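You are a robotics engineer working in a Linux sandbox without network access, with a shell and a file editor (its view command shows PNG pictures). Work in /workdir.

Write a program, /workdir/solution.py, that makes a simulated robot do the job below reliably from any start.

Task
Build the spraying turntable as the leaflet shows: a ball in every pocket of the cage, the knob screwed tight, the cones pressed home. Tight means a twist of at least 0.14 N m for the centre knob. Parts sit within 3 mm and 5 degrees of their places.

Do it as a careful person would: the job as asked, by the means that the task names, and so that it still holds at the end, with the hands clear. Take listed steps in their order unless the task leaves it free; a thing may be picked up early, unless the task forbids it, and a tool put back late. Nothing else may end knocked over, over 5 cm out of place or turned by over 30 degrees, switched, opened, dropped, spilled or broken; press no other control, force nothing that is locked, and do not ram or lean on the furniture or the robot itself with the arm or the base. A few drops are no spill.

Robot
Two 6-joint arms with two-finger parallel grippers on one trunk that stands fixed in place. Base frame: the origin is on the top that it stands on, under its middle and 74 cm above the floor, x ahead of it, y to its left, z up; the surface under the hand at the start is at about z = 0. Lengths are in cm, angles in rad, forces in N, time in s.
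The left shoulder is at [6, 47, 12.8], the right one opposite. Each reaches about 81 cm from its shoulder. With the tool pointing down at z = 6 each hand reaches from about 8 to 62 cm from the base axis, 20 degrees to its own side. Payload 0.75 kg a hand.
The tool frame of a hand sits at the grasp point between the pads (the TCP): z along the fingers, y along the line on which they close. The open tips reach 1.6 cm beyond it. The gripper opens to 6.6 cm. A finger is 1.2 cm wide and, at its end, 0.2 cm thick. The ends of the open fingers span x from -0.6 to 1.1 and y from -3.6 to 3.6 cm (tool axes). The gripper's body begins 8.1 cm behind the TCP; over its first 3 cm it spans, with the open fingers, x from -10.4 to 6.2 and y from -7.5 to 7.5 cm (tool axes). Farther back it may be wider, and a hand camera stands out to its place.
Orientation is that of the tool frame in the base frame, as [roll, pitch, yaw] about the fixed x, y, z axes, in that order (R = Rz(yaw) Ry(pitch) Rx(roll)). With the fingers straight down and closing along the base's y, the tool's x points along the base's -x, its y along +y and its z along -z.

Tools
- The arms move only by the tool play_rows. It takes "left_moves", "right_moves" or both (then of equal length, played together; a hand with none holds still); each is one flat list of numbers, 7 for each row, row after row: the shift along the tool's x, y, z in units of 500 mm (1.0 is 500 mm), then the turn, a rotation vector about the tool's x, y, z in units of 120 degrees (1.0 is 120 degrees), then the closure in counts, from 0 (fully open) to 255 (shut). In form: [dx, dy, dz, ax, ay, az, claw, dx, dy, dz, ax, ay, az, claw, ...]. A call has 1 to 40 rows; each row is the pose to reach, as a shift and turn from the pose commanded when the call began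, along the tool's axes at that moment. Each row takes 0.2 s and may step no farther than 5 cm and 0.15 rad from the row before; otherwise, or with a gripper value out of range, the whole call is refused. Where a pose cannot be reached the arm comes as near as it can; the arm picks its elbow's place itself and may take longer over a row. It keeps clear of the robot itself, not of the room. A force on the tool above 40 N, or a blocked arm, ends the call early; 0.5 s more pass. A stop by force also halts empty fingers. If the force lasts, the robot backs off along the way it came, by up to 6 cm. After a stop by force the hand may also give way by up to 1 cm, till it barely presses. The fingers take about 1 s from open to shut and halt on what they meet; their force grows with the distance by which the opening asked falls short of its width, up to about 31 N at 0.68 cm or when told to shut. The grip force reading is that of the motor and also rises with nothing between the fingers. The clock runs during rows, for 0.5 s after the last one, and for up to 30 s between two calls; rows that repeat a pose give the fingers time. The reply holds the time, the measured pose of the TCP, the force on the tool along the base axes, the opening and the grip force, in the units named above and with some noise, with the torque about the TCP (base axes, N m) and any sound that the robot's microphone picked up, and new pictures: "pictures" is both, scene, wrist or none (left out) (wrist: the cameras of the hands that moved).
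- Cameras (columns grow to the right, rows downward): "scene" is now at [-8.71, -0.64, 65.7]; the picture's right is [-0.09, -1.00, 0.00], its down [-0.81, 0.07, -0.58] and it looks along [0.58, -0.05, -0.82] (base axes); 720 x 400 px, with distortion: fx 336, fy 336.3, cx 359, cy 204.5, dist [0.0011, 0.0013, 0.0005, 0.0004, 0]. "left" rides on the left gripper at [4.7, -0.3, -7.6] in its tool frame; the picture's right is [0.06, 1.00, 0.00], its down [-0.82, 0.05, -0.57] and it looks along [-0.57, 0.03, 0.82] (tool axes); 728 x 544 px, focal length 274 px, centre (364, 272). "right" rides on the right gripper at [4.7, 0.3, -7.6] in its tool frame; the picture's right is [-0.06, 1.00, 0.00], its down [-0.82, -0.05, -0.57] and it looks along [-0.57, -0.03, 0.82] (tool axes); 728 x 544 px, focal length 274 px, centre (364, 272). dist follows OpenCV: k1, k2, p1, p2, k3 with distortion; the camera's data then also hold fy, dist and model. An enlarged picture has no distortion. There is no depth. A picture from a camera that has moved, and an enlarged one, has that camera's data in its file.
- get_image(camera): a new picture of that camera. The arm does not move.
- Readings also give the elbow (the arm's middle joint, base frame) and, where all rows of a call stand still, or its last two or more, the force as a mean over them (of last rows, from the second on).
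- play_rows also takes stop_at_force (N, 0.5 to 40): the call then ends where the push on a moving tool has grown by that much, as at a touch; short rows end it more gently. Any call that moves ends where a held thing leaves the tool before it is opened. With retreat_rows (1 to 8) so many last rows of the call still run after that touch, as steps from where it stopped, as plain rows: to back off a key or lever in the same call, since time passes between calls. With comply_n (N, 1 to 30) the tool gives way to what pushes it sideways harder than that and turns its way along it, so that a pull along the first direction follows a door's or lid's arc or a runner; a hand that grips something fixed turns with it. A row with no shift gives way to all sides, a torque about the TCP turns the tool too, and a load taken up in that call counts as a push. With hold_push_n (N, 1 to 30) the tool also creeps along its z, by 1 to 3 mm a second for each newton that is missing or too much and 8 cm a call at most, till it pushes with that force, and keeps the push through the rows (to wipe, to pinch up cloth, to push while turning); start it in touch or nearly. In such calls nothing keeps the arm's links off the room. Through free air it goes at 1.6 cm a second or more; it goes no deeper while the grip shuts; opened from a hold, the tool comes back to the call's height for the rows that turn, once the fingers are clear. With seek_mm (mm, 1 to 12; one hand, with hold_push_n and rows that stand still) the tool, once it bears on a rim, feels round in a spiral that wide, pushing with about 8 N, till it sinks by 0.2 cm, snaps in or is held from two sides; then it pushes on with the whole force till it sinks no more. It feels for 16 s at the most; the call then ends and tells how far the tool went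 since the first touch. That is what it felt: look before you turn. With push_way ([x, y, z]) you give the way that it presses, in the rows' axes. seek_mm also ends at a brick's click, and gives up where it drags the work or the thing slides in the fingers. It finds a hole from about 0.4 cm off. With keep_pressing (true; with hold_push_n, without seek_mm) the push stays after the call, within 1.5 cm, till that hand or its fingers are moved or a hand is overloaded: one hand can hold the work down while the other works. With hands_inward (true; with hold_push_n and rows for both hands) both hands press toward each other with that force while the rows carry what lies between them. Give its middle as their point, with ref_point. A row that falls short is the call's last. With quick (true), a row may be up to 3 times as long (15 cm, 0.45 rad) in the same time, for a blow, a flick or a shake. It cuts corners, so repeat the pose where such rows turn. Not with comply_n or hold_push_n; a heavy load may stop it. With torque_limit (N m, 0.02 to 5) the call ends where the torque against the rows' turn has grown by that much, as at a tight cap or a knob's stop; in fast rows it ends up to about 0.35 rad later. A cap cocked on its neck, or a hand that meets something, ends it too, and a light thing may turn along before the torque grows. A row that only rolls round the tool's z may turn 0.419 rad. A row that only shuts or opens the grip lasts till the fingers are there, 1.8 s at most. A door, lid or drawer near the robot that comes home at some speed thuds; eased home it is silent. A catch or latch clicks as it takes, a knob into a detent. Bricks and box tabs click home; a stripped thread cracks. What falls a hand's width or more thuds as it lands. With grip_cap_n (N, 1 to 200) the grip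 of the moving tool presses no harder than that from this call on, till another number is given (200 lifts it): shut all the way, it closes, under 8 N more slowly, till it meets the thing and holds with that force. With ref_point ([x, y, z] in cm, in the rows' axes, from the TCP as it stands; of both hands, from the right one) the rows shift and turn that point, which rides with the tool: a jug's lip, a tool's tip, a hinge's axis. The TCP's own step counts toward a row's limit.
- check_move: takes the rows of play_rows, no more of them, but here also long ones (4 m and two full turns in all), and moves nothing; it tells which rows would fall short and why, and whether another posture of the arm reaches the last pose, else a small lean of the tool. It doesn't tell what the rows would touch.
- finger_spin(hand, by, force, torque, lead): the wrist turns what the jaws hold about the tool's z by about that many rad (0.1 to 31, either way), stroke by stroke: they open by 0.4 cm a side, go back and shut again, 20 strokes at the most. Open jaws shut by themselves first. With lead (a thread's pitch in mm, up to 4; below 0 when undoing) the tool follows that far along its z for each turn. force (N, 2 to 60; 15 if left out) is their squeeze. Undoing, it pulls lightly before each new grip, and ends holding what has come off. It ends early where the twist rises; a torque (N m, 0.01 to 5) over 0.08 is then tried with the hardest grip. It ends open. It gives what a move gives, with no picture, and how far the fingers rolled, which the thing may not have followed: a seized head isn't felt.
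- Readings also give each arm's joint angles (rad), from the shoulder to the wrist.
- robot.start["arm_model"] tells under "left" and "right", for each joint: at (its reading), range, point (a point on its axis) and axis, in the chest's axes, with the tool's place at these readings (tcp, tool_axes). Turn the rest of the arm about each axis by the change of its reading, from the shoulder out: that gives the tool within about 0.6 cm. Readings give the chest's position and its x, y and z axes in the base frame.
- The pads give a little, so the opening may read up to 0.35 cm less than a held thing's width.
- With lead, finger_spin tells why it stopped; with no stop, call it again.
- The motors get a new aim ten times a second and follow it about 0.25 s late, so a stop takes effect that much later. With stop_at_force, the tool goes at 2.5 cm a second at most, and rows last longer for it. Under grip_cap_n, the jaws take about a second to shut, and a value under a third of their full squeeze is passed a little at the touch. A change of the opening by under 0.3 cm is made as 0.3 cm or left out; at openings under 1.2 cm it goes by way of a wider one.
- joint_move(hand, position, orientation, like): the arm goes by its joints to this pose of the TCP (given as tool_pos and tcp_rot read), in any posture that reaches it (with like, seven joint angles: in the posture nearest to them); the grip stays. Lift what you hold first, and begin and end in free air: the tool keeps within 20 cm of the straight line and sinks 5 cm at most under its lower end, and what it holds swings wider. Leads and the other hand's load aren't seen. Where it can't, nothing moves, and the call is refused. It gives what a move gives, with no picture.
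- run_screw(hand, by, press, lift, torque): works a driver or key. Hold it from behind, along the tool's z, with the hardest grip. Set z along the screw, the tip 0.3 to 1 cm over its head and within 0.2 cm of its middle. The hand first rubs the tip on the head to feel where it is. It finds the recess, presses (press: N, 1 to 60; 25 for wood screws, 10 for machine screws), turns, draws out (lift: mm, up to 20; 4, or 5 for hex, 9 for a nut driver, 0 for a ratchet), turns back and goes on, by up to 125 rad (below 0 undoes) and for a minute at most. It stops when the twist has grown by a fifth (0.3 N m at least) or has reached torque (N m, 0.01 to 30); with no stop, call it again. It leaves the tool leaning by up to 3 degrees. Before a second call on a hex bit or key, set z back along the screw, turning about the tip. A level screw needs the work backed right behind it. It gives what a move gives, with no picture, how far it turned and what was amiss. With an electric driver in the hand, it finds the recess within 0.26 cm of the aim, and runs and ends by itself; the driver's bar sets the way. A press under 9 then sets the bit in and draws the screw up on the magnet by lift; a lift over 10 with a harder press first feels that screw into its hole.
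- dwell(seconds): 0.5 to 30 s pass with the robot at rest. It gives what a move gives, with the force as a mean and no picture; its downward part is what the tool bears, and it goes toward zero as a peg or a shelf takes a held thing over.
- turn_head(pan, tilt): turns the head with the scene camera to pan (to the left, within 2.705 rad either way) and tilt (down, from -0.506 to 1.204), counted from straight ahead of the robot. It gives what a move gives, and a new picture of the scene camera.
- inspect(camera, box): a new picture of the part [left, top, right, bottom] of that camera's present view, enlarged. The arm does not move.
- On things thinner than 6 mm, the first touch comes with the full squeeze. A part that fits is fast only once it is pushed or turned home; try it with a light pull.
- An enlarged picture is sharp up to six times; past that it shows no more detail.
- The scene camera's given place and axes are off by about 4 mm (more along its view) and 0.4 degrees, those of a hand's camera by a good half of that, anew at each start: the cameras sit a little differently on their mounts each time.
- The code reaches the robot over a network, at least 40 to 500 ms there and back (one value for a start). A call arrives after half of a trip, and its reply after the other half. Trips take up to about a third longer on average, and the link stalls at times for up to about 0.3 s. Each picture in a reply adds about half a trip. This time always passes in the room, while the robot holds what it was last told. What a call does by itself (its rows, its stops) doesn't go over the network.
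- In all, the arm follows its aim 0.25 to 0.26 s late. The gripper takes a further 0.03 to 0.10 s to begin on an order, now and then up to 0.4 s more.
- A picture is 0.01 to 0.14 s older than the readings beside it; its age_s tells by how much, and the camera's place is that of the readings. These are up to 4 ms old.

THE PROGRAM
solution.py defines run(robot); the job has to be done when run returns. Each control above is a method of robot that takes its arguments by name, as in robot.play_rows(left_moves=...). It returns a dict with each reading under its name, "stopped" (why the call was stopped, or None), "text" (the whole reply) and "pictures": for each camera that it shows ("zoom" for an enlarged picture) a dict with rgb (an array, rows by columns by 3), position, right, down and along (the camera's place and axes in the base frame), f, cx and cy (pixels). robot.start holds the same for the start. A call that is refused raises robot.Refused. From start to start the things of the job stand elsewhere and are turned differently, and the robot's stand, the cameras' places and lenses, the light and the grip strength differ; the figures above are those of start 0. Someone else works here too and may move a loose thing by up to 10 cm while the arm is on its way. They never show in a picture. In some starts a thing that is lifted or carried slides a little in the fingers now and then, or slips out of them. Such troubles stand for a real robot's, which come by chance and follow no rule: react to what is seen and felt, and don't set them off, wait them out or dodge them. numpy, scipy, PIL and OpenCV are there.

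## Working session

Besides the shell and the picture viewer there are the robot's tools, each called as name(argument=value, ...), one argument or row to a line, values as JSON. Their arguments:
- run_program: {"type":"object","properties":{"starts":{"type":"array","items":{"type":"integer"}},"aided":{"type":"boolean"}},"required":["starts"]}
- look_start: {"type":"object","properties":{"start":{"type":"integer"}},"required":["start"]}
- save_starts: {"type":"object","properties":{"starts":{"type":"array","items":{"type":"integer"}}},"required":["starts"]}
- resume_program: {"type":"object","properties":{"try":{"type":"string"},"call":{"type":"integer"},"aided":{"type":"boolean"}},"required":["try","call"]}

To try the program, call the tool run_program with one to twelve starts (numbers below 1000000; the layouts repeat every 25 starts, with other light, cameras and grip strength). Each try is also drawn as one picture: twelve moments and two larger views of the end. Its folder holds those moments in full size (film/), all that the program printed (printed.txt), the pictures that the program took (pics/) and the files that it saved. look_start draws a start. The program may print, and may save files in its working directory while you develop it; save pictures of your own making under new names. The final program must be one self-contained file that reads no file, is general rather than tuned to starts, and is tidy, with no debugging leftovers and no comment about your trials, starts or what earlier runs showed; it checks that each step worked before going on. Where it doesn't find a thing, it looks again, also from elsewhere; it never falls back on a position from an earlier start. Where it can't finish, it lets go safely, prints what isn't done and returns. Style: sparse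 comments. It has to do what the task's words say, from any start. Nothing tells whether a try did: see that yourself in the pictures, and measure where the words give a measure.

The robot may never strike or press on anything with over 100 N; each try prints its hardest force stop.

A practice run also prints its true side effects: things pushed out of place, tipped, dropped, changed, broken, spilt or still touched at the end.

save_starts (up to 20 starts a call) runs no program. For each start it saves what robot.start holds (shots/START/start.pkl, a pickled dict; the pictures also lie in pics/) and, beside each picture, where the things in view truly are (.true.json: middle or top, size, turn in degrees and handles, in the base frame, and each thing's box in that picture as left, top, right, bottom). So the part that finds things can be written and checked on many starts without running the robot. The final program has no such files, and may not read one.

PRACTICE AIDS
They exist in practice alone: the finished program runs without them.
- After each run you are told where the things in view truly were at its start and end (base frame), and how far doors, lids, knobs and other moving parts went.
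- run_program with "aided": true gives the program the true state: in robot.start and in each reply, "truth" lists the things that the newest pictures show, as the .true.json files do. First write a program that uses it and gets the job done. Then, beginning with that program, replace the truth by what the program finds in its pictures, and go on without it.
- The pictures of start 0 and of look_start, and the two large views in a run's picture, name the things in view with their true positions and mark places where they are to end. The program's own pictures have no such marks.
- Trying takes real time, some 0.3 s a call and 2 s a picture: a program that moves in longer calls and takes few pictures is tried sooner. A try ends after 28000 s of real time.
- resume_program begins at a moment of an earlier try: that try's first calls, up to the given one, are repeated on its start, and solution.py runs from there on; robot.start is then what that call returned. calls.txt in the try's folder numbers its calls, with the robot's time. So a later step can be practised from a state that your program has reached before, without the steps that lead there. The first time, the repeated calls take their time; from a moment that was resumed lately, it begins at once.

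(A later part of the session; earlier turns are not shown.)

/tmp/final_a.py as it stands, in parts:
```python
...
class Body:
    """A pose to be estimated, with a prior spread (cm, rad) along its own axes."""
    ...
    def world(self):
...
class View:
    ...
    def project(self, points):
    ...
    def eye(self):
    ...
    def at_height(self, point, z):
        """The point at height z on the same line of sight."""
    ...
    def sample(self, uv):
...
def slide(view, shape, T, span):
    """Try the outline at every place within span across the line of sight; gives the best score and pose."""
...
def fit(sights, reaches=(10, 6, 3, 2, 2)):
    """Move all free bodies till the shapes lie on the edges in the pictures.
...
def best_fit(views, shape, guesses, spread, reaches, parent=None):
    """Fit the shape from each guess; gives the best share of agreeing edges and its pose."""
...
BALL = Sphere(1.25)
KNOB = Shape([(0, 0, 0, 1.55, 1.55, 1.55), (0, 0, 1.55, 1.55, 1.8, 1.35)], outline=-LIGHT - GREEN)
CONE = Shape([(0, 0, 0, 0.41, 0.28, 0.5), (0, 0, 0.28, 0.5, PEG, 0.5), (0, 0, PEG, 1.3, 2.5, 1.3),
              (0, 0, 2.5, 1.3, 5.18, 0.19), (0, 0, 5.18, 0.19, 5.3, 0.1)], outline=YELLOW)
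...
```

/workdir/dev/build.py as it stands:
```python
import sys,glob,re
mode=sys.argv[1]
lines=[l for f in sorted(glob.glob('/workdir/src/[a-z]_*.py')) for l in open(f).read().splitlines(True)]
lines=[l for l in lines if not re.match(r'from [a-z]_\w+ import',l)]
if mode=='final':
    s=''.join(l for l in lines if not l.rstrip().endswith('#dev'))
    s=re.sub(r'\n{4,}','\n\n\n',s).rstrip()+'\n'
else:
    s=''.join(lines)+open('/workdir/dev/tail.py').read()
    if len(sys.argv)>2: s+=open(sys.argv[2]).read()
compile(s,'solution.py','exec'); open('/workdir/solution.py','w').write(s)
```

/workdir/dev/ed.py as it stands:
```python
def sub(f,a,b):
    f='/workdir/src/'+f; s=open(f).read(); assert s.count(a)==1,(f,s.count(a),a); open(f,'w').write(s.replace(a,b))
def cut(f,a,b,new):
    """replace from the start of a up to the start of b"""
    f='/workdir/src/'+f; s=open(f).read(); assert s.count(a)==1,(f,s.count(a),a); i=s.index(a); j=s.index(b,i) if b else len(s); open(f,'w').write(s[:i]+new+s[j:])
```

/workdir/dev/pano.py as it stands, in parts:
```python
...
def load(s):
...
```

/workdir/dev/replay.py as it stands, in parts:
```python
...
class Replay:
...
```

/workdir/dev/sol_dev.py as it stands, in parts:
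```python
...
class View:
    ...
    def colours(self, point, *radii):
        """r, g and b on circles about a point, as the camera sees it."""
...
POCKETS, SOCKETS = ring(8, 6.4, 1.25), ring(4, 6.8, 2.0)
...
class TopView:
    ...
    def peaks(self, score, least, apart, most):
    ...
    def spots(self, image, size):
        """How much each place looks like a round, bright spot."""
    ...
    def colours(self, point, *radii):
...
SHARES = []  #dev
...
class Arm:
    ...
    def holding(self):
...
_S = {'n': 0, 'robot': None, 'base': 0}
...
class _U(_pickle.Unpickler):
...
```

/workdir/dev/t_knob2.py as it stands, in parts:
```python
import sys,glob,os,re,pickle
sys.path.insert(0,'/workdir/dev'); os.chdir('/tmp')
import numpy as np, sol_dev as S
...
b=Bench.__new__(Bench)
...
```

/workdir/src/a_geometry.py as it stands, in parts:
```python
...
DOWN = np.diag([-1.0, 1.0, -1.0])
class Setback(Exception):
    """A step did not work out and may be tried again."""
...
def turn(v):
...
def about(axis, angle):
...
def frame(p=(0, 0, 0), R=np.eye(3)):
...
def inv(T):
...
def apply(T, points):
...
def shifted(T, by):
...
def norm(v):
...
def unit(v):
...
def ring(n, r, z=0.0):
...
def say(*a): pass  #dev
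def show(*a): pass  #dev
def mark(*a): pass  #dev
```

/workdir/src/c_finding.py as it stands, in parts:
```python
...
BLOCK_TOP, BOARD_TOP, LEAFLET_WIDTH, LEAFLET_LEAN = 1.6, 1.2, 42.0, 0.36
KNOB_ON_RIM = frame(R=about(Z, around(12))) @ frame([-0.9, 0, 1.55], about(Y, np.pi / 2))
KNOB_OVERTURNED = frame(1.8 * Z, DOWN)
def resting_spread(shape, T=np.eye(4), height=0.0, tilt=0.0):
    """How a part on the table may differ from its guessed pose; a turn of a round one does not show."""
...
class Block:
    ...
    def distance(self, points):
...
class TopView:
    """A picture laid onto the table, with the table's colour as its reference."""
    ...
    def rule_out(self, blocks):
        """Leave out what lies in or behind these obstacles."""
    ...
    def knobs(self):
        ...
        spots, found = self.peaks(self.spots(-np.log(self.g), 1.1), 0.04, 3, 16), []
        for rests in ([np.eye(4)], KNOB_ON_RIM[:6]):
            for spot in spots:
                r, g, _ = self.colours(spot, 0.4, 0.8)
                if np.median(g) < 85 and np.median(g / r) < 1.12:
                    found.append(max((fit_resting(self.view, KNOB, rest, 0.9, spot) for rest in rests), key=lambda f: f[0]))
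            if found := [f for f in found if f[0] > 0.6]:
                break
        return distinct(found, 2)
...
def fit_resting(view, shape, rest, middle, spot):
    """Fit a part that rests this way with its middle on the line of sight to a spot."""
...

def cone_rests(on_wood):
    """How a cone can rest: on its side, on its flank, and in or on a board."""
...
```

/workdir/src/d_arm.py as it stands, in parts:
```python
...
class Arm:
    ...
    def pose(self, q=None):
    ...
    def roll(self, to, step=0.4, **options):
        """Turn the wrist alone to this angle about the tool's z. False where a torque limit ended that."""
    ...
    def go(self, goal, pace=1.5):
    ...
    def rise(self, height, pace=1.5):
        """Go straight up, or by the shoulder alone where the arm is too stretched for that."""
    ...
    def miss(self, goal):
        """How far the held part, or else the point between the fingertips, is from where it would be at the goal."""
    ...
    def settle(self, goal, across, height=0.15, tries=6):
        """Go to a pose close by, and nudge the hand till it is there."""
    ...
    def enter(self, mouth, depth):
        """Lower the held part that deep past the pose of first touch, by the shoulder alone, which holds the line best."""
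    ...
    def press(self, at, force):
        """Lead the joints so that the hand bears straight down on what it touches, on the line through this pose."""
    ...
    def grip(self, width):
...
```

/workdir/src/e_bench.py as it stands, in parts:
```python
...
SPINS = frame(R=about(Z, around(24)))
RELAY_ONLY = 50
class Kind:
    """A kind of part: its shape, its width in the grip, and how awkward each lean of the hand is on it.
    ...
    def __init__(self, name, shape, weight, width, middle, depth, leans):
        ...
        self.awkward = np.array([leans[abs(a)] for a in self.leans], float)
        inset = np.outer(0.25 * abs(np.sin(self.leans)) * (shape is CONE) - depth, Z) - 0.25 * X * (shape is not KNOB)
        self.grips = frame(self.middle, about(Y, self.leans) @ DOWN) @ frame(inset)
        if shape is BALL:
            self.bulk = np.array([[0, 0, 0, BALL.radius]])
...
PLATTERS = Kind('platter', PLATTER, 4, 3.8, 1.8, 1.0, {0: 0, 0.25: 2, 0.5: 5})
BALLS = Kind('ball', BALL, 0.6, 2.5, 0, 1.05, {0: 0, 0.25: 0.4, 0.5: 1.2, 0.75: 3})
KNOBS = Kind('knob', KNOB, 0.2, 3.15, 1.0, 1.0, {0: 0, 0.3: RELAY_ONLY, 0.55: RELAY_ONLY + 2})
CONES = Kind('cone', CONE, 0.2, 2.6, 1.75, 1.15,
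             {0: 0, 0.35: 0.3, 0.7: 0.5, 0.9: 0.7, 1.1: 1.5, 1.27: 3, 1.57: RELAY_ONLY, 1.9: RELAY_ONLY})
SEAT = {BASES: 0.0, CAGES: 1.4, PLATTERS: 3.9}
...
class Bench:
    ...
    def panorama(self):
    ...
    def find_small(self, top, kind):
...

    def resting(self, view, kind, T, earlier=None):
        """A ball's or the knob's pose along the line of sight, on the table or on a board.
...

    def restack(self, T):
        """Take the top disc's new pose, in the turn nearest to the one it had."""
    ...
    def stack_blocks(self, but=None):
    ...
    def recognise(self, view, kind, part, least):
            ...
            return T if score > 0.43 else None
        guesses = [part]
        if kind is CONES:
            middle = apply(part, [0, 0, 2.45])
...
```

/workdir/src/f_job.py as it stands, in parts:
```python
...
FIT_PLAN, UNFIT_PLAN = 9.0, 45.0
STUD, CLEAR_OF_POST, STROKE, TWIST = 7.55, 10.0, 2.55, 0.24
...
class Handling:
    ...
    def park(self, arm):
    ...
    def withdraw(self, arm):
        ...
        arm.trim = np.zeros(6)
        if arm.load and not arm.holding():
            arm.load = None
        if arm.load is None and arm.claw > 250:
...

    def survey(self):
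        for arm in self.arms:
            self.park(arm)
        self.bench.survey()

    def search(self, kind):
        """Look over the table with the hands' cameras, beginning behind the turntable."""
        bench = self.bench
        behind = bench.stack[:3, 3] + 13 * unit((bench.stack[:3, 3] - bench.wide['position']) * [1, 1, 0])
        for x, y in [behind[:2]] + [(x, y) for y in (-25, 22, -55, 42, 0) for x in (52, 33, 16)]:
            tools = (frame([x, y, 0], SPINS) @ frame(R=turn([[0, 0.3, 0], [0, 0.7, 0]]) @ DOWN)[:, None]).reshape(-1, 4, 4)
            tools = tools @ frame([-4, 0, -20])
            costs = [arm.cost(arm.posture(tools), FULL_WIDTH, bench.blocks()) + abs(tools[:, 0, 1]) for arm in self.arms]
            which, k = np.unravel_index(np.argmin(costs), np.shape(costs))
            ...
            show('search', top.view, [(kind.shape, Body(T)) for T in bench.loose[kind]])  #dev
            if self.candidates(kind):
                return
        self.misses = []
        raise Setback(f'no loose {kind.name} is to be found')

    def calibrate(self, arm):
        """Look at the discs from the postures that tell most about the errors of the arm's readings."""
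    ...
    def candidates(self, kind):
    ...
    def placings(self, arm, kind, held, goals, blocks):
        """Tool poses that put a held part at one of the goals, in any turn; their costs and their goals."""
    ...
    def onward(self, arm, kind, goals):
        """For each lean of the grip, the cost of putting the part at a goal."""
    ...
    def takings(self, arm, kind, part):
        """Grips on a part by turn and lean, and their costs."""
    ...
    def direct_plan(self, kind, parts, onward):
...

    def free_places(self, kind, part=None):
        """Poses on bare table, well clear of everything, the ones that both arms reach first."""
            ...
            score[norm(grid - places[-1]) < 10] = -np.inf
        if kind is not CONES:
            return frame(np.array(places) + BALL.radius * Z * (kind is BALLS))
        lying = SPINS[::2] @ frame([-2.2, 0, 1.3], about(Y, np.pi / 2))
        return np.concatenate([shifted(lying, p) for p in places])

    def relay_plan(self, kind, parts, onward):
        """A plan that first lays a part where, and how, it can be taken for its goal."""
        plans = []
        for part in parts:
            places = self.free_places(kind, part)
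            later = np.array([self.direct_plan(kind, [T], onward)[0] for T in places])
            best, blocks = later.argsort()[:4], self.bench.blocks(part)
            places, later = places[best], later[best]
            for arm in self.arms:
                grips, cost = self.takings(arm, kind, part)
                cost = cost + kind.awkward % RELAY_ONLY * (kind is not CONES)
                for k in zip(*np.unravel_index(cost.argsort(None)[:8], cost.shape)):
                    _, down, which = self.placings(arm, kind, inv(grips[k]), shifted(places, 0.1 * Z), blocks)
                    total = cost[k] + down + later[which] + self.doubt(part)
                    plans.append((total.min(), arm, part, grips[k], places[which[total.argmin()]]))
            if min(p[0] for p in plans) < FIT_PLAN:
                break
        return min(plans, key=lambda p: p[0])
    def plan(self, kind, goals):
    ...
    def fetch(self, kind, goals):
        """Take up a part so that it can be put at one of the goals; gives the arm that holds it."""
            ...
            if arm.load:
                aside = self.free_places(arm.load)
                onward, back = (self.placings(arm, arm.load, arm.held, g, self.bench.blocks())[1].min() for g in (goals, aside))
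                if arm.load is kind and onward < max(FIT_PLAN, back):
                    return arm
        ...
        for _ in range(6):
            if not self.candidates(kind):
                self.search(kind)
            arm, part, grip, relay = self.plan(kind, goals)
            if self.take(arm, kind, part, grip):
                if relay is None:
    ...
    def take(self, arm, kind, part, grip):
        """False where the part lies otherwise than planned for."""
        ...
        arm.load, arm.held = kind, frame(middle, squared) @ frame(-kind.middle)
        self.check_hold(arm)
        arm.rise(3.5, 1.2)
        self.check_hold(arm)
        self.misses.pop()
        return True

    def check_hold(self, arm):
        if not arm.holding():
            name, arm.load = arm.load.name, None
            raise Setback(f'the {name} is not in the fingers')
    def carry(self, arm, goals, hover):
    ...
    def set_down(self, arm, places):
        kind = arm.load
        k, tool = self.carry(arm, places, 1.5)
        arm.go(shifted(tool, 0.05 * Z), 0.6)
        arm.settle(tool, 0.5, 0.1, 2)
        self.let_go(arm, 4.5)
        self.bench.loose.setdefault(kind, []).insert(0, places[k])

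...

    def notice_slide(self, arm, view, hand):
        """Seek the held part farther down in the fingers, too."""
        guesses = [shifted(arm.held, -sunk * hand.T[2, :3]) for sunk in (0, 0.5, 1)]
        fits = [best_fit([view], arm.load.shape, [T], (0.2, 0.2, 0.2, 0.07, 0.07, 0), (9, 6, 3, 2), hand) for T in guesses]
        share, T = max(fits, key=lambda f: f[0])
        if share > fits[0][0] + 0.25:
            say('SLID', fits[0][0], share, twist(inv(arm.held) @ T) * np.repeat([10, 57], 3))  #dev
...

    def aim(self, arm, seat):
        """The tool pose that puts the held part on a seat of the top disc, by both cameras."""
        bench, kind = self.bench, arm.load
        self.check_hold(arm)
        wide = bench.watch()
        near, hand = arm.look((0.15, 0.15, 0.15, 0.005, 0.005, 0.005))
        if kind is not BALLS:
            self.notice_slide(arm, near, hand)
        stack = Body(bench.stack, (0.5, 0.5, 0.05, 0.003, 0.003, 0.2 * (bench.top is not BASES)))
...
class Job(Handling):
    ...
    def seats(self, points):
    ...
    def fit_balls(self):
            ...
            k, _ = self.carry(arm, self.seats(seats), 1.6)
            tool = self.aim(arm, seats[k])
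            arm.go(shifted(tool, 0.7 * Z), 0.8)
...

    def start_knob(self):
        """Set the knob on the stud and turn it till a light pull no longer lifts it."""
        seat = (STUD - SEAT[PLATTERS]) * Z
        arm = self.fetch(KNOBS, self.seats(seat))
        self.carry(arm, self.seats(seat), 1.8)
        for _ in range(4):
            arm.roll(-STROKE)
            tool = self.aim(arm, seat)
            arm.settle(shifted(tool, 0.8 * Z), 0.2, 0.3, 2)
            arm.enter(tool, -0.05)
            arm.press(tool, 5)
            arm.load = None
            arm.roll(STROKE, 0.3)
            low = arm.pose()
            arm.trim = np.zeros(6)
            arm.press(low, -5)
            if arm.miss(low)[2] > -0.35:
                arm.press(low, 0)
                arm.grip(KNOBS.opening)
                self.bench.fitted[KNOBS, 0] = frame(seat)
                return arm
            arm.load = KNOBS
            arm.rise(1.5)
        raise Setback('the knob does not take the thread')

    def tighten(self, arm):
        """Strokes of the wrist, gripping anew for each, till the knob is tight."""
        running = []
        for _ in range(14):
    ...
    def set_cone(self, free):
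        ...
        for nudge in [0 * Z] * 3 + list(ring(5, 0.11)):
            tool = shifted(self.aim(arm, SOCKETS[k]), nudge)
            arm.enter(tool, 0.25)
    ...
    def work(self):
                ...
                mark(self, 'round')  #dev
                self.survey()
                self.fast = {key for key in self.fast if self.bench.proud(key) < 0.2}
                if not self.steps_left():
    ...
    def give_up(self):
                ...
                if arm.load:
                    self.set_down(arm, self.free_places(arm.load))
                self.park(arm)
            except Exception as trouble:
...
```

```bash
cd /workdir && cat > /tmp/e3.py <<'E'
import sys; sys.path.insert(0,'/workdir/dev')
from ed import *
sub('e_bench.py','''        inset = np.outer(0.25 * abs(np.sin(self.leans)) * (shape is CONE) - depth, Z) - 0.25 * X * (shape is not KNOB)
        self.grips = frame(self.middle, about(Y, self.leans) @ DOWN) @ frame(inset)
''','''        deeper = {CONE: 0.25, KNOB: -0.4}.get(shape, 0) * abs(np.sin(self.leans))
        off_axis = 0.25 * ((self.leans != 0) | (shape is not KNOB))
        self.grips = frame(self.middle, about(Y, self.leans) @ DOWN) @ frame(np.outer(deeper - depth, Z) - np.outer(off_axis, X))
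''')
sub('e_bench.py','''KNOBS = Kind('knob', KNOB, 0.2, 3.15, 1.0, 1.0, {0: 0, 0.3: RELAY_ONLY, 0.55: RELAY_ONLY + 2})''',
'''KNOBS = Kind('knob', KNOB, 0.2, 3.15, 1.0, 1.0,
             {0: 0, 0.3: RELAY_ONLY, 0.55: RELAY_ONLY + 2, 0.8: RELAY_ONLY + 4, 2.35: RELAY_ONLY + 6})''')
cut('e_bench.py','    def resting(self, view, kind, T, earlier=None):','    def restack(self, T):','''    def strays(self, kind):
        """Parts that lie loose on the top disc, found as if its plate were the table."""
        view, plate, blocks = self.panorama(), self.top.blocks(self.stack)[0], self.stack_blocks()
        view.body = Body(shifted(view.body.world(), -plate.top * Z))
        top = TopView(view)
        for block in blocks:
            block.top -= plate.top + 0.1
        top.rule_out(blocks)
        top.free &= plate.distance(top.points) < 0
        found = self.find_small(top, kind)
        show('strays', view, [(kind.shape, Body(T)) for T in found])  #dev
        return [shifted(T, plate.top * Z) for T in found]

    def resting(self, view, kind, T, earlier=None):
        """A ball's or the knob's pose along the line of sight, on the table or on a board.

        Where the head saw it earlier, the two lines of sight should meet at that height.
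        """
        low = BALL.radius if kind is BALLS else T[2, 3]
        options = [(0, view.at_height(T[:3, 3], low))]
        for board in [b for b in self.clutter if b.top <= BLOCK_TOP]:
            point = view.at_height(T[:3, 3], board.top + 0.92 * low)
            options.append((max(board.distance(point * [1, 1, 0]), -1), point))
        if earlier is not None:
            head = self.view(self.wide)
            options.append((0.5, view.at_height(T[:3, 3], earlier[2, 3])))
            options = [(doubt + min(norm(head.at_height(earlier[:3, 3], p[2]) - p), 2.5), p) for doubt, p in options]
        return frame(min(options, key=lambda o: o[0])[1], T)

''')
cut('e_bench.py','''        guesses = [part]
        if kind is CONES:''',None,'''        rests, middle = [], apply(part, 2.45 * Z if kind is CONES else kind.middle)
        if kind is CONES:
            rests = [T for T in cone_rests(middle[2] > 2) if T[:3, 2] @ part[:3, 2] > 0.75 or T[2, 2] > 0.9]
        if kind is KNOBS:
            rests = [T for T in [np.eye(4), *KNOB_ON_RIM] if T[:3, 2] @ part[:3, 2] > -0.3]
        fits = []
        for guess in [part] + [shifted(T, (middle - apply(T @ inv(part), middle)) * [1, 1, 0]) for T in rests]:
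            T = slide(view, kind.shape, guess, 1.5)[1]
            foot = view.at_height(apply(T, kind.middle), apply(guess, kind.middle)[2])
            carrier = Body(frame(foot), resting_spread(kind.shape, guess, *((0.3, 0.02) if kind in SEAT else (0.12, 0))))
            body = Body(frame(-guess[:3, :3] @ kind.middle, guess), parent=carrier)
            fits.append((fit([(view, kind.shape, body)], (14, 8, 5, 3, 2, 2))[0], body.world()))
        share, T = max(fits, key=lambda f: f[0] + 0.15 * (kind is KNOBS and f is fits[0]))
        T = knob_way_up(view, T) if kind is KNOBS else T
        say(kind.name, 'seen', share, T[:3, 3] - part[:3, 3], T[:3, 2], part[:3, 2], np.array([f[0] for f in fits]))  #dev
        return T if share > least else None
''')
sub('c_finding.py','''def cone_rests(on_wood):''','''def knob_way_up(view, T):
    """The knob's pose, turned end for end where the face in view shows that its hole is at the other end."""
    facing = unit(view.eye() - T[:3, 3]) @ T[:3, 2]
    inner, outer = (view.sample(view.project(apply(T, ring(24, r, 1.8 * (facing > 0)))))[:, 1] + 1 for r in (0.25, 0.9))
    hole = np.percentile(inner, 20) < 0.6 * np.median(outer)
    say('   hole', facing, np.percentile(inner, 20) / np.median(outer))  #dev
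    return T @ KNOB_OVERTURNED if (facing > 0.3 if hole else facing < -0.6) else T


def cone_rests(on_wood):''')

# handling
sub('f_job.py','''        """Look over the table with the hands' cameras, beginning behind the turntable."""
        bench = self.bench
''','''        """Look on the turntable, and then over the table with the hands' cameras, beginning behind the turntable."""
        bench = self.bench
        if kind not in SEAT:
            self.park_both()
            bench.loose[kind] += bench.strays(kind)
''')
sub('f_job.py','''        for x, y in [behind[:2]] + [(x, y) for y in (-25, 22, -55, 42, 0) for x in (52, 33, 16)]:
''','''        for x, y in [behind[:2]] + [(x, y) for y in (-25, 22, -55, 42, 0) for x in (52, 33, 16)]:
            if self.candidates(kind):
                return
''')
sub('f_job.py','''            if self.candidates(kind):
                return
        self.misses = []
        raise Setback(f'no loose {kind.name} is to be found')
''','''        if not self.candidates(kind):
            self.misses = []
            raise Setback(f'no loose {kind.name} is to be found')
''')
sub('f_job.py','''    def survey(self):
        for arm in self.arms:
            self.park(arm)
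        self.bench.survey()
''','''    def park_both(self):
        for arm in self.arms:
            self.park(arm)
''')
sub('f_job.py','''                self.survey()
''','''                self.park_both()
                self.bench.survey()
''')
sub('f_job.py','''        if kind is not CONES:
            return frame(np.array(places) + BALL.radius * Z * (kind is BALLS))
        lying = SPINS[::2] @ frame([-2.2, 0, 1.3], about(Y, np.pi / 2))
        return np.concatenate([shifted(lying, p) for p in places])
''','''        rests = {BALLS: frame([BALL.radius * Z]), CONES: SPINS[::2] @ frame([-2.2, 0, 1.3], about(Y, np.pi / 2))}
        rests = KNOB_ON_RIM if on_rim else rests.get(kind, SPINS[:1])
        return np.concatenate([shifted(rests, p) for p in places])
''')
sub('f_job.py','def free_places(self, kind, part=None):','def free_places(self, kind, part=None, on_rim=False):')
sub('f_job.py','''        """A plan that first lays a part where, and how, it can be taken for its goal."""
        plans = []
        for part in parts:
            places = self.free_places(kind, part)
            later = np.array([self.direct_plan(kind, [T], onward)[0] for T in places])
            best, blocks = later.argsort()[:4], self.bench.blocks(part)
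            places, later = places[best], later[best]
''','''        """A plan that first lays a part where, and how, it can be taken for its goal.

        A knob that lies upside down is laid on its rim, from where a second relay sets it upright.
        """
        plans = []
        for part in parts:
            overturned, blocks = kind is KNOBS and part[2, 2] < -0.5, self.bench.blocks(part)
            places = self.free_places(kind, part, overturned)
            if overturned:
                later = np.array([min(self.takings(arm, kind, T)[1][:, abs(kind.leans) < 1].min() for arm in self.arms)
                                  for T in places])
            else:
                later = np.array([self.direct_plan(kind, [T], onward)[0] for T in places])
            best = later.argsort()[:16 if overturned else 4]
            places, later = places[best], later[best]
''')
sub('f_job.py','''                aside = self.free_places(arm.load)
''','''                aside = self.aside(arm)
''')
sub('f_job.py','''                    self.set_down(arm, self.free_places(arm.load))
''','''                    self.set_down(arm, self.aside(arm))
''')
sub('f_job.py','''    def relay_plan(self, kind, parts, onward):''','''    def aside(self, arm):
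        """Places for the part that a hand holds."""
        return self.free_places(arm.load, on_rim=arm.load is KNOBS and arm.held[2, 2] > 0)

    def relay_plan(self, kind, parts, onward):''')
sub('f_job.py','''        self.check_hold(arm)
        arm.rise(3.5, 1.2)
''','''        self.check_hold(arm)
        outward = (apply(seen, kind.bulk[:, :3]) - bench.stack[:3, 3]) * [1, 1, 0]
        if bench.top is PLATTERS and seen[2, 3] < SEAT[PLATTERS] and (norm(outward) - kind.bulk[:, 3]).min() < 10.5:
            arm.go(shifted(arm.pose(), unit(outward.mean(0)) + 0.4 * Z), 0.7)  # out from under the platter's rim
        arm.rise(3.5, 1.2)
''')
sub('f_job.py','''        kind = arm.load
        k, tool = self.carry(arm, places, 1.5)
''','''        kind = arm.load
        for gap in (0, 0.4, 1):  # the fingers may reach below the part
            if self.placings(arm, kind, arm.held, shifted(places, gap * Z), self.bench.blocks())[1].min() < UNFIT_PLAN / 2:
                break
        k, tool = self.carry(arm, shifted(places, gap * Z), 1.5)
''')
cut('f_job.py','    def notice_slide(self, arm, view, hand):','''        share, T = max(fits, key=lambda f: f[0])
        if share > fits[0][0]''','''    def notice_slide(self, arm, view, hand):
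        """Seek the held part elsewhere between the pads, too."""
        guesses = [shifted(arm.held, [x, 0, z]) for z in (0, 0.5, 1, -0.5) for x in (0, -0.5, 0.5)]
        fits = [best_fit([view], arm.load.shape, [T], (0.2, 0.2, 0.2, 0.07, 0.07, 0), (9, 6, 3, 2), hand) for T in guesses]
        say('   slides', np.array([f[0] for f in fits]))  #dev
''')
cut('f_job.py','    def start_knob(self):','    def tighten(self, arm):','''    def start_knob(self):
        """Set the knob on the stud and give it a turn. Where it has not taken the thread, lay it down for a new grip."""
        seat = (STUD - SEAT[PLATTERS]) * Z
        arm = self.fetch(KNOBS, self.seats(seat))
        self.carry(arm, self.seats(seat), 1.8)
        arm.roll(-STROKE)
        tool = self.aim(arm, seat)
        arm.settle(shifted(tool, 0.8 * Z), 0.2, 0.3, 2)
        arm.enter(tool, -0.05)
        arm.press(tool, 5)
        arm.load = None
        arm.roll(STROKE, 0.3)
        low, arm.trim = arm.pose(), np.zeros(6)
        arm.press(low, -5)
        stays, arm.load = arm.miss(low)[2] > -0.35, KNOBS
        off = norm(arm.miss(self.aim(arm, seat)))
        say('knob on', stays, off)  #dev
        if not stays or off > 0.7:
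            arm.rise(2)
            self.set_down(arm, self.aside(arm))
            raise Setback('the knob has not taken the thread')
        arm.load = None
        arm.press(low, 0)
        arm.grip(KNOBS.opening)
        self.bench.fitted[KNOBS, 0] = frame(seat)
        return arm

''')
E
python3 /tmp/e3.py && python3 dev/build.py dev && cat dev/replay.py && cat dev/t_knob2.py | head -30; cat dev/t_find.py | head -50
```

```text
"""Offline replay of a try's replies (pictures from pics/)."""
import pickle,glob,os,cv2,numpy as np
class Replay:
    class Refused(Exception): pass
    def __init__(s,run,at=0):
        s.L=pickle.load(open(run+'/log.pkl','rb')); s.run=run; s.k=at
        nums=sorted({int(os.path.basename(f).split('_')[0]) for f in glob.glob(run+'/pics/*.png')})
        s.off=0
        withp=[i for i,(n,k,r) in enumerate(s.L) if r.get('pictures') and i>0]
        s.num=dict(zip(withp[::-1],nums[::-1])); s.num[0]=0
        s.start=s.reply(0)
    def reply(s,i):
        r=dict(s.L[i][2]); P={}
        for c,p in (r.get('pictures') or {}).items():
            f=s.run+'/pics/%03d_%s.png'%(s.num.get(i,0),c)
            if os.path.exists(f): P[c]=dict(p,rgb=cv2.imread(f)[...,::-1].copy())
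        r['pictures']=P; return r
    def __getattr__(s,name):
        def call(**k):
            s.k+=1
            assert s.L[s.k][0]==name,(s.k,s.L[s.k][0],name)
            return s.reply(s.k)
        return call
import sys,glob,os,re,pickle
sys.path.insert(0,'/workdir/dev'); os.chdir('/tmp')
import numpy as np, sol_dev as S
from sol_dev import *
np.set_printoptions(precision=2,suppress=True,linewidth=200)
out=[]
S.say=lambda *a:out.append(a)
cases=pickle.load(open('/tmp/knobcases.pkl','rb'))
b=Bench.__new__(Bench)
for r,n,v,c,g in cases:
    line='%s %d '%(r[4:],n)
    for cue in (-LIGHT,-LIGHT-0.5*GREEN,-LIGHT-GREEN):
        KNOB.outline=cue
        T=b.recognise(v,KNOBS,g); sh=out[-1][2]; d=out[-1][3]+g[:3,3]-c
        f=[]
        for o in ring(6,5):
            b.recognise(v,KNOBS,shifted(g,o)); f.append(out[-1][2])
        line+='| %.2f %s F%.2f '%(sh,(d[:2]*10).round(0),max(f))
    print(line)
import sys,time; sys.path.insert(0,'/workdir/src')
from c_finding import *
import c_finding
from t_ortho import panorama,mont
np.set_printoptions(suppress=True,precision=2,linewidth=200)
ims=[]
for s in map(int,sys.argv[1:]):
    cam=Body(frame([-8.66,0,65.73]),(.4,.4,.4,.007,.007,.007))
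    from pano import load
    w,t,tr=load(s); v=View(w,cam,cam.T); v.paste([View(x) for x in t],np.array([-.98,-.31]),np.array([2.04,.77]),1000)
    t0=time.time(); top=TopView(v); fixed=top.walls(); top.rule_out(fixed); fixed+=top.leaflets(); top.rule_out(fixed[2:]); t1=time.time()
    sp=cam.spread.copy(); cam.spread[:]=0; D={}; txt=''
    for name,sh,n in (('base',BASE,1),('cage',CAGE,8),('platter',PLATTER,4)):
        G=[frame(p*[1,1,0],about(Z,a)) for p in top.discs(sh) for a in (np.arange(0,2*np.pi/n-.01,.26) if n>1 else [0])]
        q,T=best_fit([v],sh,G,(2,2,1,.01,.01,.5),(12,8,5,3)); D[name]=(sh,Body(frame(T[:3,3]*[1,1,0],swing(T[:3,2],Z)@T[:3,:3]),FLAT)); txt+=' %s %.2f'%(name[0],q)+(str([g[:2,3] for g in G]) if q<.2 else '')
    cam.spread[:]=sp; q=fit([(v,sh,b) for sh,b in D.values()],(10,6,3,2,2)); cam.spread[:]=0; t2=time.time()
    top=TopView(v); fixed=top.walls(); top.rule_out(fixed); fixed+=top.leaflets()
    own=[Block((6,y),(0,0),14,14) for y in (47,-47)]
    top.rule_out(fixed+own+[Block(b.T[:3,3],(0,0),sh.solids[0,3],1.4) for sh,b in D.values()]+[Block(D['base'][1].T[:3,3],(0,0),1.2,8)])
    cl=top.clutter(); t3=time.time()
    out={}
    for name,f in (('steel ball',top.balls),('centre knob',top.knobs),('paint cone',lambda:top.cones([b for b in cl if b.top<2]))):
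        SHARES.clear(); f(); out[name]=list(SHARES)
    print(s,'%.2f'%min(q),[(inv(b.back)[:2,3].astype(int).tolist()) for b in fixed[2:]],end='')
    for name,F in out.items():
        truth=[x for x in tr if x['name']==name]; line=[]
        for q,T in F:
            c=apply(T,[0,0,{'s':0,'c':.9,'p':2.65}[name[0]]])
            x=min(truth,key=lambda x:norm(v.at_height(c,x['centre'][2])-x['centre'])); e=norm(v.at_height(c,x['centre'][2])-x['centre'])
            line.append('%d%s'%(100*q,'' if e<2 else 'F%s'%c[:2].astype(int))+('/%d:%d'%(np.degrees(np.arccos(np.clip(T[2,2],-1,1))),x['tilt']) if name[0]=='p' else ''))
        print(' |',' '.join(line),end='')
    print()
    im=np.dstack([top.b,top.g,top.r])*np.where(top.free,1,.6)[...,None]
    for b in cl+fixed: im[abs(b.distance(top.points*[1,1,0]))<.12]=(0,0,255)
    ims.append(np.clip(im,0,255).astype(np.uint8)[::-1,::-1])
mont(ims[:6],3,'m1.png',.4)
```

```bash
cd /workdir && cat > /tmp/e4.py <<'E'
import sys; sys.path.insert(0,'/workdir/dev')
from ed import *
sub('f_job.py','''                if arm.load is kind and onward < max(FIT_PLAN, back):''','''                if arm.load is kind and kind is not KNOBS and onward < max(FIT_PLAN, back):''')
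sub('f_job.py','def notice_slide(self, arm, view, hand):','def notice_slide(self, arm, shape, view, hand):')
sub('f_job.py','best_fit([view], arm.load.shape, [T], (0.2,','best_fit([view], shape, [T], (0.2,')
sub('f_job.py','self.notice_slide(arm, near, hand)','self.notice_slide(arm, kind.shape, near, hand)')
sub('f_job.py','''    def aim(self, arm, seat):
        """The tool pose that puts the held part on a seat of the top disc, by both cameras."""
        bench, kind = self.bench, arm.load
        self.check_hold(arm)
''','''    def aim(self, arm, kind, seat):
        """The tool pose that puts the held part on a seat of the top disc, by both cameras."""
        bench = self.bench
        self.check_hold(arm)
''')
sub('f_job.py','''        if not arm.holding():
            name, arm.load''','''        if arm.load and not arm.holding():
            name, arm.load''')
sub('f_job.py','''            tool = self.aim(arm, seat)
            arm.settle(shifted(tool, hover)''','''            tool = self.aim(arm, kind, seat)
            arm.settle(shifted(tool, hover)''')
sub('f_job.py','self.aim(arm, seats[k])','self.aim(arm, BALLS, seats[k])')
sub('f_job.py','self.aim(arm, SOCKETS[k])','self.aim(arm, CONES, SOCKETS[k])')
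sub('f_job.py','        tool = self.aim(arm, seat)\n','        tool = self.aim(arm, KNOBS, seat)\n')
cut('f_job.py','''        stays, arm.load = arm.miss(low)''','''        arm.press(low, 0)
''','''        say('knob on', arm.miss(low) * 10, arm.miss(self.aim(arm, KNOBS, seat)) * 10)  #dev
        if arm.miss(low)[2] < -0.35 or norm(arm.miss(self.aim(arm, KNOBS, seat))) > 0.7:
            arm.load = KNOBS
            arm.rise(2)
            self.set_down(arm, self.aside(arm))
            raise Setback('the knob has not taken the thread')
''')
E
python3 /tmp/e4.py && python3 dev/build.py dev && cp solution.py dev/sol_dev.py && cat > dev/t_survey.py <<'E'
"""replay the surveys of logged runs and compare the knobs found with the truth"""
import sys,glob,os,re,pickle,time
sys.path.insert(0,'/workdir/dev'); os.chdir('/tmp')
import numpy as np, sol_dev as S
from replay import Replay
from sol_dev import *
np.set_printoptions(precision=1,suppress=True,linewidth=200)
S.say=lambda *a:None; S.show=lambda *a:None
def truth(r):
    T=r.get('truth') or []; return T['things'] if isinstance(T,dict) else T
for run in sorted(sum((glob.glob('/workdir/runs/'+p) for p in sys.argv[2:]),[])):
    R=Replay(run); S._S['robot']=R; line=os.path.basename(run)[:12]
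    rounds=[int(l.split()[0]) for l in open(run+'/log.txt') if '===== round' in l]
    for n in eval('rounds'+sys.argv[1]):
        job=S._U(open(run+'/state/%d.pkl'%n,'rb')).load()
        ks=[i for i in range(n,len(R.L)) if R.L[i][0]=='turn_head']
        if not ks: continue
        R.k=ks[0]-1; SHARES.clear()
        try: job.bench.survey()
        except Exception as e: line+=' | %d %s'%(n,str(e)[:30]); continue
        t=[(np.array(x['centre']),x['tilt']) for x in truth(R.L[ks[0]][2]) if x['name']=='centre knob']
        line+=' | %d'%n+('' if t else ' hid')+(' on' if t and t[0][0][2]>5 else '')+(' t%d'%t[0][1] if t and t[0][1] else '')
        for T in job.bench.loose[KNOBS]:
            c=apply(T,0.9*Z); e=norm(c-t[0][0]) if t else 99
            line+=' %s%s'%('L' if abs(T[2,2])<.5 else 'U','%.1f'%e if e<3 else 'F'+str(c[:2].astype(int)))
    print(line,flush=True)
E
(timeout 560 python3 dev/t_survey.py "[::2]" "035_start[2-4]*" 037_start104 > /tmp/o1.txt 2>&1 &  timeout 560 python3 dev/t_survey.py "[::2]" "035_start[5-6]*" > /tmp/o2.txt 2>&1; wait); cat /tmp/o1.txt /tmp/o2.txt
```

```text
035_start23 | 0 'Bench' object has no attribut | 190 'Bench' object has no attribut | 331 'Bench' object has no attribut
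035_start39 | 0 'Bench' object has no attribut | 206 'Bench' object has no attribut | 363 'Bench' object has no attribut
035_start40 | 0 'Bench' object has no attribut | 77 'Bench' object has no attribut | 231 'Bench' object has no attribut | 505 'Bench' object has no attribut
035_start41 | 0 'Bench' object has no attribut | 189 'Bench' object has no attribut | 225 'Bench' object has no attribut | 374 'Bench' object has no attribut | 552 'Bench' object has no attribut
035_start42 | 0 'Bench' object has no attribut | 189 'Bench' object has no attribut | 347 'Bench' object has no attribut
035_start47 | 0 'Bench' object has no attribut | 195 'Bench' object has no attribut | 340 'Bench' object has no attribut
037_start104 | 0 LF[38 51] LF[38 42] | 189 U0.7 | 252 hid | 318 t145 U1.0 | 376 t145 U1.0 | 400 t145 U1.0
035_start53 | 0 'Bench' object has no attribut | 187 'Bench' object has no attribut | 345 'Bench' object has no attribut
035_start55 | 0 'Bench' object has no attribut | 188 'Bench' object has no attribut | 333 'Bench' object has no attribut | 554 'Bench' object has no attribut
035_start57 | 0 'Bench' object has no attribut | 192 'Bench' object has no attribut | 342 'Bench' object has no attribut | 557 'Bench' object has no attribut
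035_start58 | 0 'Bench' object has no attribut | 184 'Bench' object has no attribut | 231 'Bench' object has no attribut | 549 'Bench' object has no attribut
035_start61 | 0 'Bench' object has no attribut | 81 'Bench' object has no attribut | 238 'Bench' object has no attribut | 525 'Bench' object has no attribut
035_start62 | 0 'Bench' object has no attribut | 182 'Bench' object has no attribut | 227 'Bench' object has no attribut | 520 'Bench' object has no attribut
```

```bash
cd /workdir && grep -m1 survey runs/037_start104/log.txt | cut -c1-600 | sed 's/.*knob/knob/' | cut -c1-100; python3 - <<'E'
import sys; sys.path.insert(0,'/workdir/dev')
from ed import *
sub('c_finding.py','if np.median(g) < 85 and np.median(g / r) < 1.12:','if np.median(g) < 85 and 0.82 < np.median(g / r) < 1.12:')
s=open('/workdir/dev/t_survey.py').read().replace("R.k=ks[0]-1;","R.k=ks[0]-1; job.bench.pans=[0.,0.,0.];"); open('/workdir/dev/t_survey.py','w').write(s)
E
python3 dev/build.py dev && cp solution.py dev/sol_dev.py; (OMP_NUM_THREADS=1 timeout 560 python3 dev/t_survey.py "[::2]" "035_start[2-4]*" 037_start104 "034_start[0-2]" "034_start2?" > /tmp/o1.txt 2>&1 &  OMP_NUM_THREADS=1 timeout 560 python3 dev/t_survey.py "[::2]" "035_start[5-6]*" "034_start1?" > /tmp/o2.txt 2>&1; wait); cat /tmp/o1.txt /tmp/o2.txt
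```

```text
knob': array([[40.41, -6.11, 0. ]]), 'cone': array([[ 17.89, -30.54, 2.16], [ 46.8 , -26.08, 1.3 ], 
034_start0 | 0 U0.6 | 190 U0.6 | 330 on | 526 on
034_start1 | 0 U0.4 | 201 U0.4 | 356 on | 544 on
034_start20 | 0 U0.5 | 192 U0.5 | 336 on
034_start22 | 0 U0.3 | 186 U0.3 | 345 on | 672 on
035_start23 | 0 U0.3 | 190 U0.3 | 331 on
035_start39 | 0 U0.5 | 206 U0.5 | 363 on
035_start40 | 0 U0.2 | 77 U0.2 | 231 U0.2 | 505 on
035_start41 | 0 U0.3 | 189 U0.3 | 225 U0.3 | 374 on | 552 on
035_start42 | 0 U0.5 | 189 U0.5 | 347 on
035_start47 | 0 U0.1 | 195 U0.1 | 340 on
037_start104 | 0 | 189 U0.7 | 252 hid | 318 t145 U1.0 | 376 t145 U1.0 | 400 t145 U1.0
034_start10 | 0 U0.9 | 184 U0.9 | 336 on
034_start13 | 0 U0.2 | 195 U0.2 | 354 on
034_start14 | 0 U0.3 | 209 U0.3 | 376 on
034_start16 | 0 U0.7 | 59 U0.7 | 75 U0.7
034_start17 | 0 U0.6 | 186 U0.6 | 228 U0.6 | 252 U0.6
034_start18 | 0 U0.3 | 206 U0.4 | 350 on
034_start19 | 0 U0.4 | 189 U0.4 | 364 on
035_start53 | 0 U0.5 | 187 U0.5 | 345 on
035_start55 | 0 U0.4 | 188 U0.4 | 333 on | 554 on
035_start57 | 0 U0.2 | 192 U0.2 | 342 on | 557 on
035_start58 | 0 U0.7 | 184 U0.7 | 231 U0.7 | 549 on
035_start61 | 0 U0.4 | 81 | 238 | 525 on LF[44 29]
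035_start62 | 0 U0.2 | 182 U0.2 | 227 U0.2 | 520 on
```

```bash
cd /workdir && grep survey runs/035_start61/log.txt | sed 's/survey.*knob/knob/' | cut -c1-50; cat > dev/t_spots.py <<'E'
import sys,glob,os,re,pickle,time
sys.path.insert(0,'/workdir/dev'); os.chdir('/tmp')
import numpy as np, sol_dev as S
from replay import Replay
from sol_dev import *
np.set_printoptions(precision=2,suppress=True,linewidth=200)
S.say=lambda *a:None; S.show=lambda *a:None
tiles=[]
def knobs(self):
    for spot in self.peaks(self.spots(-np.log(self.g), 1.1), 0.04, 3, 16):
        r,g,b=self.colours(spot,0.4,0.8)
        F=[fit_resting(self.view,KNOB,rest,0.9,spot) for rest in [np.eye(4),*KNOB_ON_RIM[:6]]]
        if max(f[0] for f in F)>0.45:
            print('  ',spot[:2],'g %.0f g/r %.2f b/r %.2f'%(np.median(g),np.median(g/r),np.median(b/r)),np.array([f[0] for f in F]))
            u=self.view.project(spot).astype(int); im=np.clip(self.view.rgb[u[1]-40:u[1]+40,u[0]-40:u[0]+40]*1.4,0,255).astype(np.uint8)
            if im.shape[:2]==(80,80): tiles.append(cv2.resize(im,None,fx=2.5,fy=2.5)[...,::-1])
    return []
TopView.knobs=knobs
for a in sys.argv[1:]:
    run,n=a.split(':'); run='/workdir/runs/'+run.replace('_','_start'); n=int(n)
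    R=Replay(run); S._S['robot']=R
    job=S._U(open(run+'/state/%d.pkl'%n,'rb')).load()
    k=[i for i in range(n,len(R.L)) if R.L[i][0]=='turn_head'][0]; R.k=k-1; job.bench.pans=[0.,0,0]
    T=R.L[k][2].get('truth') or []; T=T['things'] if isinstance(T,dict) else T
    print(a,[t['centre'] for t in T if t['name']=='centre knob']); job.bench.survey()
while len(tiles)%7: tiles.append(tiles[0]*0)
cv2.imwrite('/tmp/m.png',np.vstack([np.hstack(tiles[i:i+7]) for i in range(0,len(tiles),7)]))
E
python3 dev/t_spots.py 037_104:0 035_61:0 035_61:81 035_61:525
```

```text
10 knob': array([[49.5 , 8.32, 0. ]]), 'cone': arr
59 knob': array([[49.51, 8.33, 0. ]]), 'cone': arr
90 knob': array([[49.51, 8.32, 0. ]]), 'cone': arr
213 knob': array([[49.5 , 8.32, 0. ]]), 'cone': ar
247 knob': array([[49.5 , 8.32, 0. ]]), 'cone': ar
370 knob': array([], dtype=float64), 'cone': array
534 knob': array([], dtype=float64), 'cone': array
037_104:0 [[40.4, -6.8, 0.9]]
   [23.38 45.12] g 8 g/r 1.02 b/r 0.82 [0.36 0.46 0.29 0.34 0.33 0.38 0.25]
   [20.88 39.88] g 29 g/r 1.11 b/r 0.95 [0.34 0.19 0.44 0.4  0.49 0.37 0.44]
   [39.   -6.75] g 46 g/r 1.12 b/r 1.03 [0.95 0.93 0.55 0.52 0.31 0.53 0.76]
   [31.   62.75] g 44 g/r 1.06 b/r 0.78 [0.43 0.53 0.47 0.35 0.41 0.31 0.36]
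   [38.88 15.38] g 87 g/r 0.84 b/r 0.57 [0.51 0.42 0.44 0.51 0.43 0.4  0.52]
   [39.12 10.75] g 89 g/r 0.85 b/r 0.58 [0.44 0.4  0.51 0.35 0.43 0.29 0.42]
   [39.38 43.62] g 69 g/r 0.55 b/r 0.22 [0.46 0.49 0.62 0.54 0.46 0.36 0.47]
   [39.38 48.25] g 72 g/r 0.55 b/r 0.20 [0.51 0.58 0.57 0.53 0.45 0.46 0.5 ]
   [24.5 62.5] g 45 g/r 1.10 b/r 0.89 [0.49 0.35 0.32 0.33 0.35 0.46 0.42]
   [29.12 23.62] g 87 g/r 1.22 b/r 1.06 [0.5  0.51 0.48 0.45 0.49 0.32 0.52]
   [39.38 52.88] g 77 g/r 0.55 b/r 0.20 [0.46 0.67 0.46 0.45 0.37 0.32 0.49]
035_61:0 [[49.7, 8.7, 0.9]]
   [34.12 58.5 ] g 6 g/r 0.96 b/r 0.94 [0.24 0.45 0.46 0.29 0.39 0.41 0.39]
   [48.12  7.5 ] g 36 g/r 1.12 b/r 0.99 [0.95 0.9  0.83 0.63 0.47 0.6  0.59]
   [44.88 20.38] g 52 g/r 0.82 b/r 0.54 [0.42 0.36 0.47 0.46 0.4  0.42 0.6 ]
   [26.12 53.88] g 32 g/r 1.11 b/r 0.99 [0.34 0.42 0.3  0.45 0.38 0.31 0.49]
   [42.75 40.75] g 69 g/r 1.17 b/r 0.98 [0.46 0.45 0.47 0.38 0.49 0.44 0.59]
   [45.12 29.62] g 88 g/r 0.82 b/r 0.55 [0.45 0.51 0.42 0.46 0.5  0.37 0.56]
   [50.25 25.25] g 68 g/r 0.81 b/r 0.53 [0.46 0.38 0.21 0.57 0.47 0.46 0.71]
   [45.12 25.  ] g 79 g/r 0.83 b/r 0.57 [0.44 0.4  0.21 0.51 0.57 0.41 0.45]
   [49.75 29.62] g 97 g/r 0.84 b/r 0.58 [0.33 0.5  0.39 0.38 0.23 0.22 0.33]
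   [43.88 35.  ] g 73 g/r 1.18 b/r 1.00 [0.45 0.55 0.44 0.45 0.39 0.37 0.54]
   [56. 29.] g 78 g/r 1.18 b/r 0.99 [0.43 0.55 0.56 0.51 0.46 0.43 0.53]
   [37.62 31.12] g 77 g/r 1.16 b/r 0.99 [0.44 0.45 0.54 0.5  0.4  0.45 0.41]
   [44.62 57.88] g 85 g/r 0.55 b/r 0.23 [0.56 0.56 0.3  0.49 0.26 0.48 0.42]
035_61:81 [[49.7, 8.7, 0.9]]
   [48.12  7.5 ] g 34 g/r 1.14 b/r 0.98 [0.95 0.95 0.83 0.59 0.4  0.41 0.49]
   [44.88 20.38] g 49 g/r 0.82 b/r 0.53 [0.42 0.45 0.59 0.49 0.4  0.5  0.6 ]
   [42.75 40.75] g 69 g/r 1.19 b/r 0.98 [0.51 0.47 0.5  0.4  0.33 0.36 0.54]
   [45.12 29.62] g 87 g/r 0.83 b/r 0.54 [0.47 0.49 0.49 0.39 0.53 0.55 0.49]
   [50.25 25.25] g 68 g/r 0.82 b/r 0.53 [0.41 0.51 0.45 0.5  0.33 0.5  0.67]
   [45.12 25.  ] g 74 g/r 0.84 b/r 0.56 [0.47 0.37 0.45 0.49 0.38 0.41 0.5 ]
   [43.88 35.  ] g 73 g/r 1.19 b/r 0.98 [0.5  0.42 0.5  0.47 0.44 0.42 0.41]
   [56. 29.] g 78 g/r 1.19 b/r 0.99 [0.54 0.49 0.5  0.53 0.43 0.36 0.42]
   [37.62 31.12] g 74 g/r 1.18 b/r 0.99 [0.44 0.38 0.55 0.55 0.43 0.45 0.51]
   [44.62 57.88] g 84 g/r 0.55 b/r 0.22 [0.53 0.46 0.61 0.54 0.43 0.56 0.52]
035_61:525 [[32.0, -1.0, 7.6]]
   [34.12 58.38] g 6 g/r 1.00 b/r 0.96 [0.38 0.29 0.38 0.34 0.39 0.47 0.38]
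   [26.12 53.88] g 32 g/r 1.11 b/r 0.98 [0.24 0.29 0.3  0.38 0.33 0.33 0.51]
   [45.12 25.  ] g 73 g/r 0.84 b/r 0.57 [0.42 0.33 0.46 0.49 0.5  0.26 0.42]
   [49.62 20.5 ] g 61 g/r 0.83 b/r 0.56 [0.42 0.47 0.27 0.28 0.47 0.37 0.33]
   [45.12 29.62] g 85 g/r 0.83 b/r 0.56 [0.58 0.44 0.34 0.44 0.44 0.47 0.62]
   [44.62 57.88] g 82 g/r 0.55 b/r 0.23 [0.47 0.54 0.54 0.53 0.32 0.45 0.45]
   [45. 16.] g 58 g/r 0.84 b/r 0.57 [0.31 0.28 0.45 0.4  0.41 0.29 0.43]
   [44.62 62.5 ] g 83 g/r 0.55 b/r 0.23 [0.5  0.52 0.42 0.55 0.38 0.53 0.52]
   [44.75 67.12] g 85 g/r 0.55 b/r 0.23 [0.44 0.45 0.26 0.48 0.36 0.45 0.53]
   [44.75 53.62] g 72 g/r 0.59 b/r 0.27 [0.47 0.42 0.43 0.33 0.65 0.5  0.46]
```

```bash
cd /workdir && python3 - <<'E'
import sys; sys.path.insert(0,'/workdir/dev')
from ed import *
sub('c_finding.py','0.82 < np.median(g / r) < 1.12:','0.9 < np.median(g / r) < 1.25:')
sub('c_finding.py','for rests in ([np.eye(4)], KNOB_ON_RIM[:6]):','for rests, least in (([np.eye(4)], 0.65), (KNOB_ON_RIM[:6], 0.72)):')
sub('c_finding.py','if f[0] > 0.6]:','if f[0] > least]:')
E
cat > dev/x2.py <<'E'
def _knob(job):
    T=job.robot.get_image(camera='scene').get('truth') or []; T=T['things'] if isinstance(T,dict) else T
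    return [(t['centre'],t['tilt']) for t in T if t['name']=='centre knob']
def _trial(robot):
    global knob_way_up
    job=Job(robot); b=job.bench; real=knob_way_up
    def survey():
        job.park_both(); b.survey(); print('survey',[(apply(T,0.9*Z).round(1).tolist(),T[:3,2].round(1).tolist()) for T in b.loose[KNOBS]],'truth',_knob(job))
    survey()
    for arm in job.arms: job.calibrate(arm)
    goals=job.seats(STUD*Z); onward={a:job.onward(a,KNOBS,goals) for a in job.arms}
    for flips in (2,1,1):
        try:
            knob_way_up=lambda v,T:T
            if not b.loose[KNOBS]: job.search(KNOBS)
            b.loose[KNOBS]=[b.loose[KNOBS][0]@KNOB_OVERTURNED]
            done=0
            for _ in range(6):
                arm,part,grip,relay=job.plan(KNOBS,goals)
                if job.take(arm,KNOBS,part,grip):
                    job.set_down(arm,relay[None]); done+=1
                if done==flips: break
            knob_way_up=real
            survey(); mark(job,'flipped')
            arm=job.fetch(KNOBS,goals); job.set_down(arm,job.aside(arm)); survey()
        except Exception as e:
            print('SETBACK',e); say('SETBACK',_tb.format_exc()); knob_way_up=real; survey()
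E
python3 dev/build.py dev dev/x2.py
```

```text
(no output)
```

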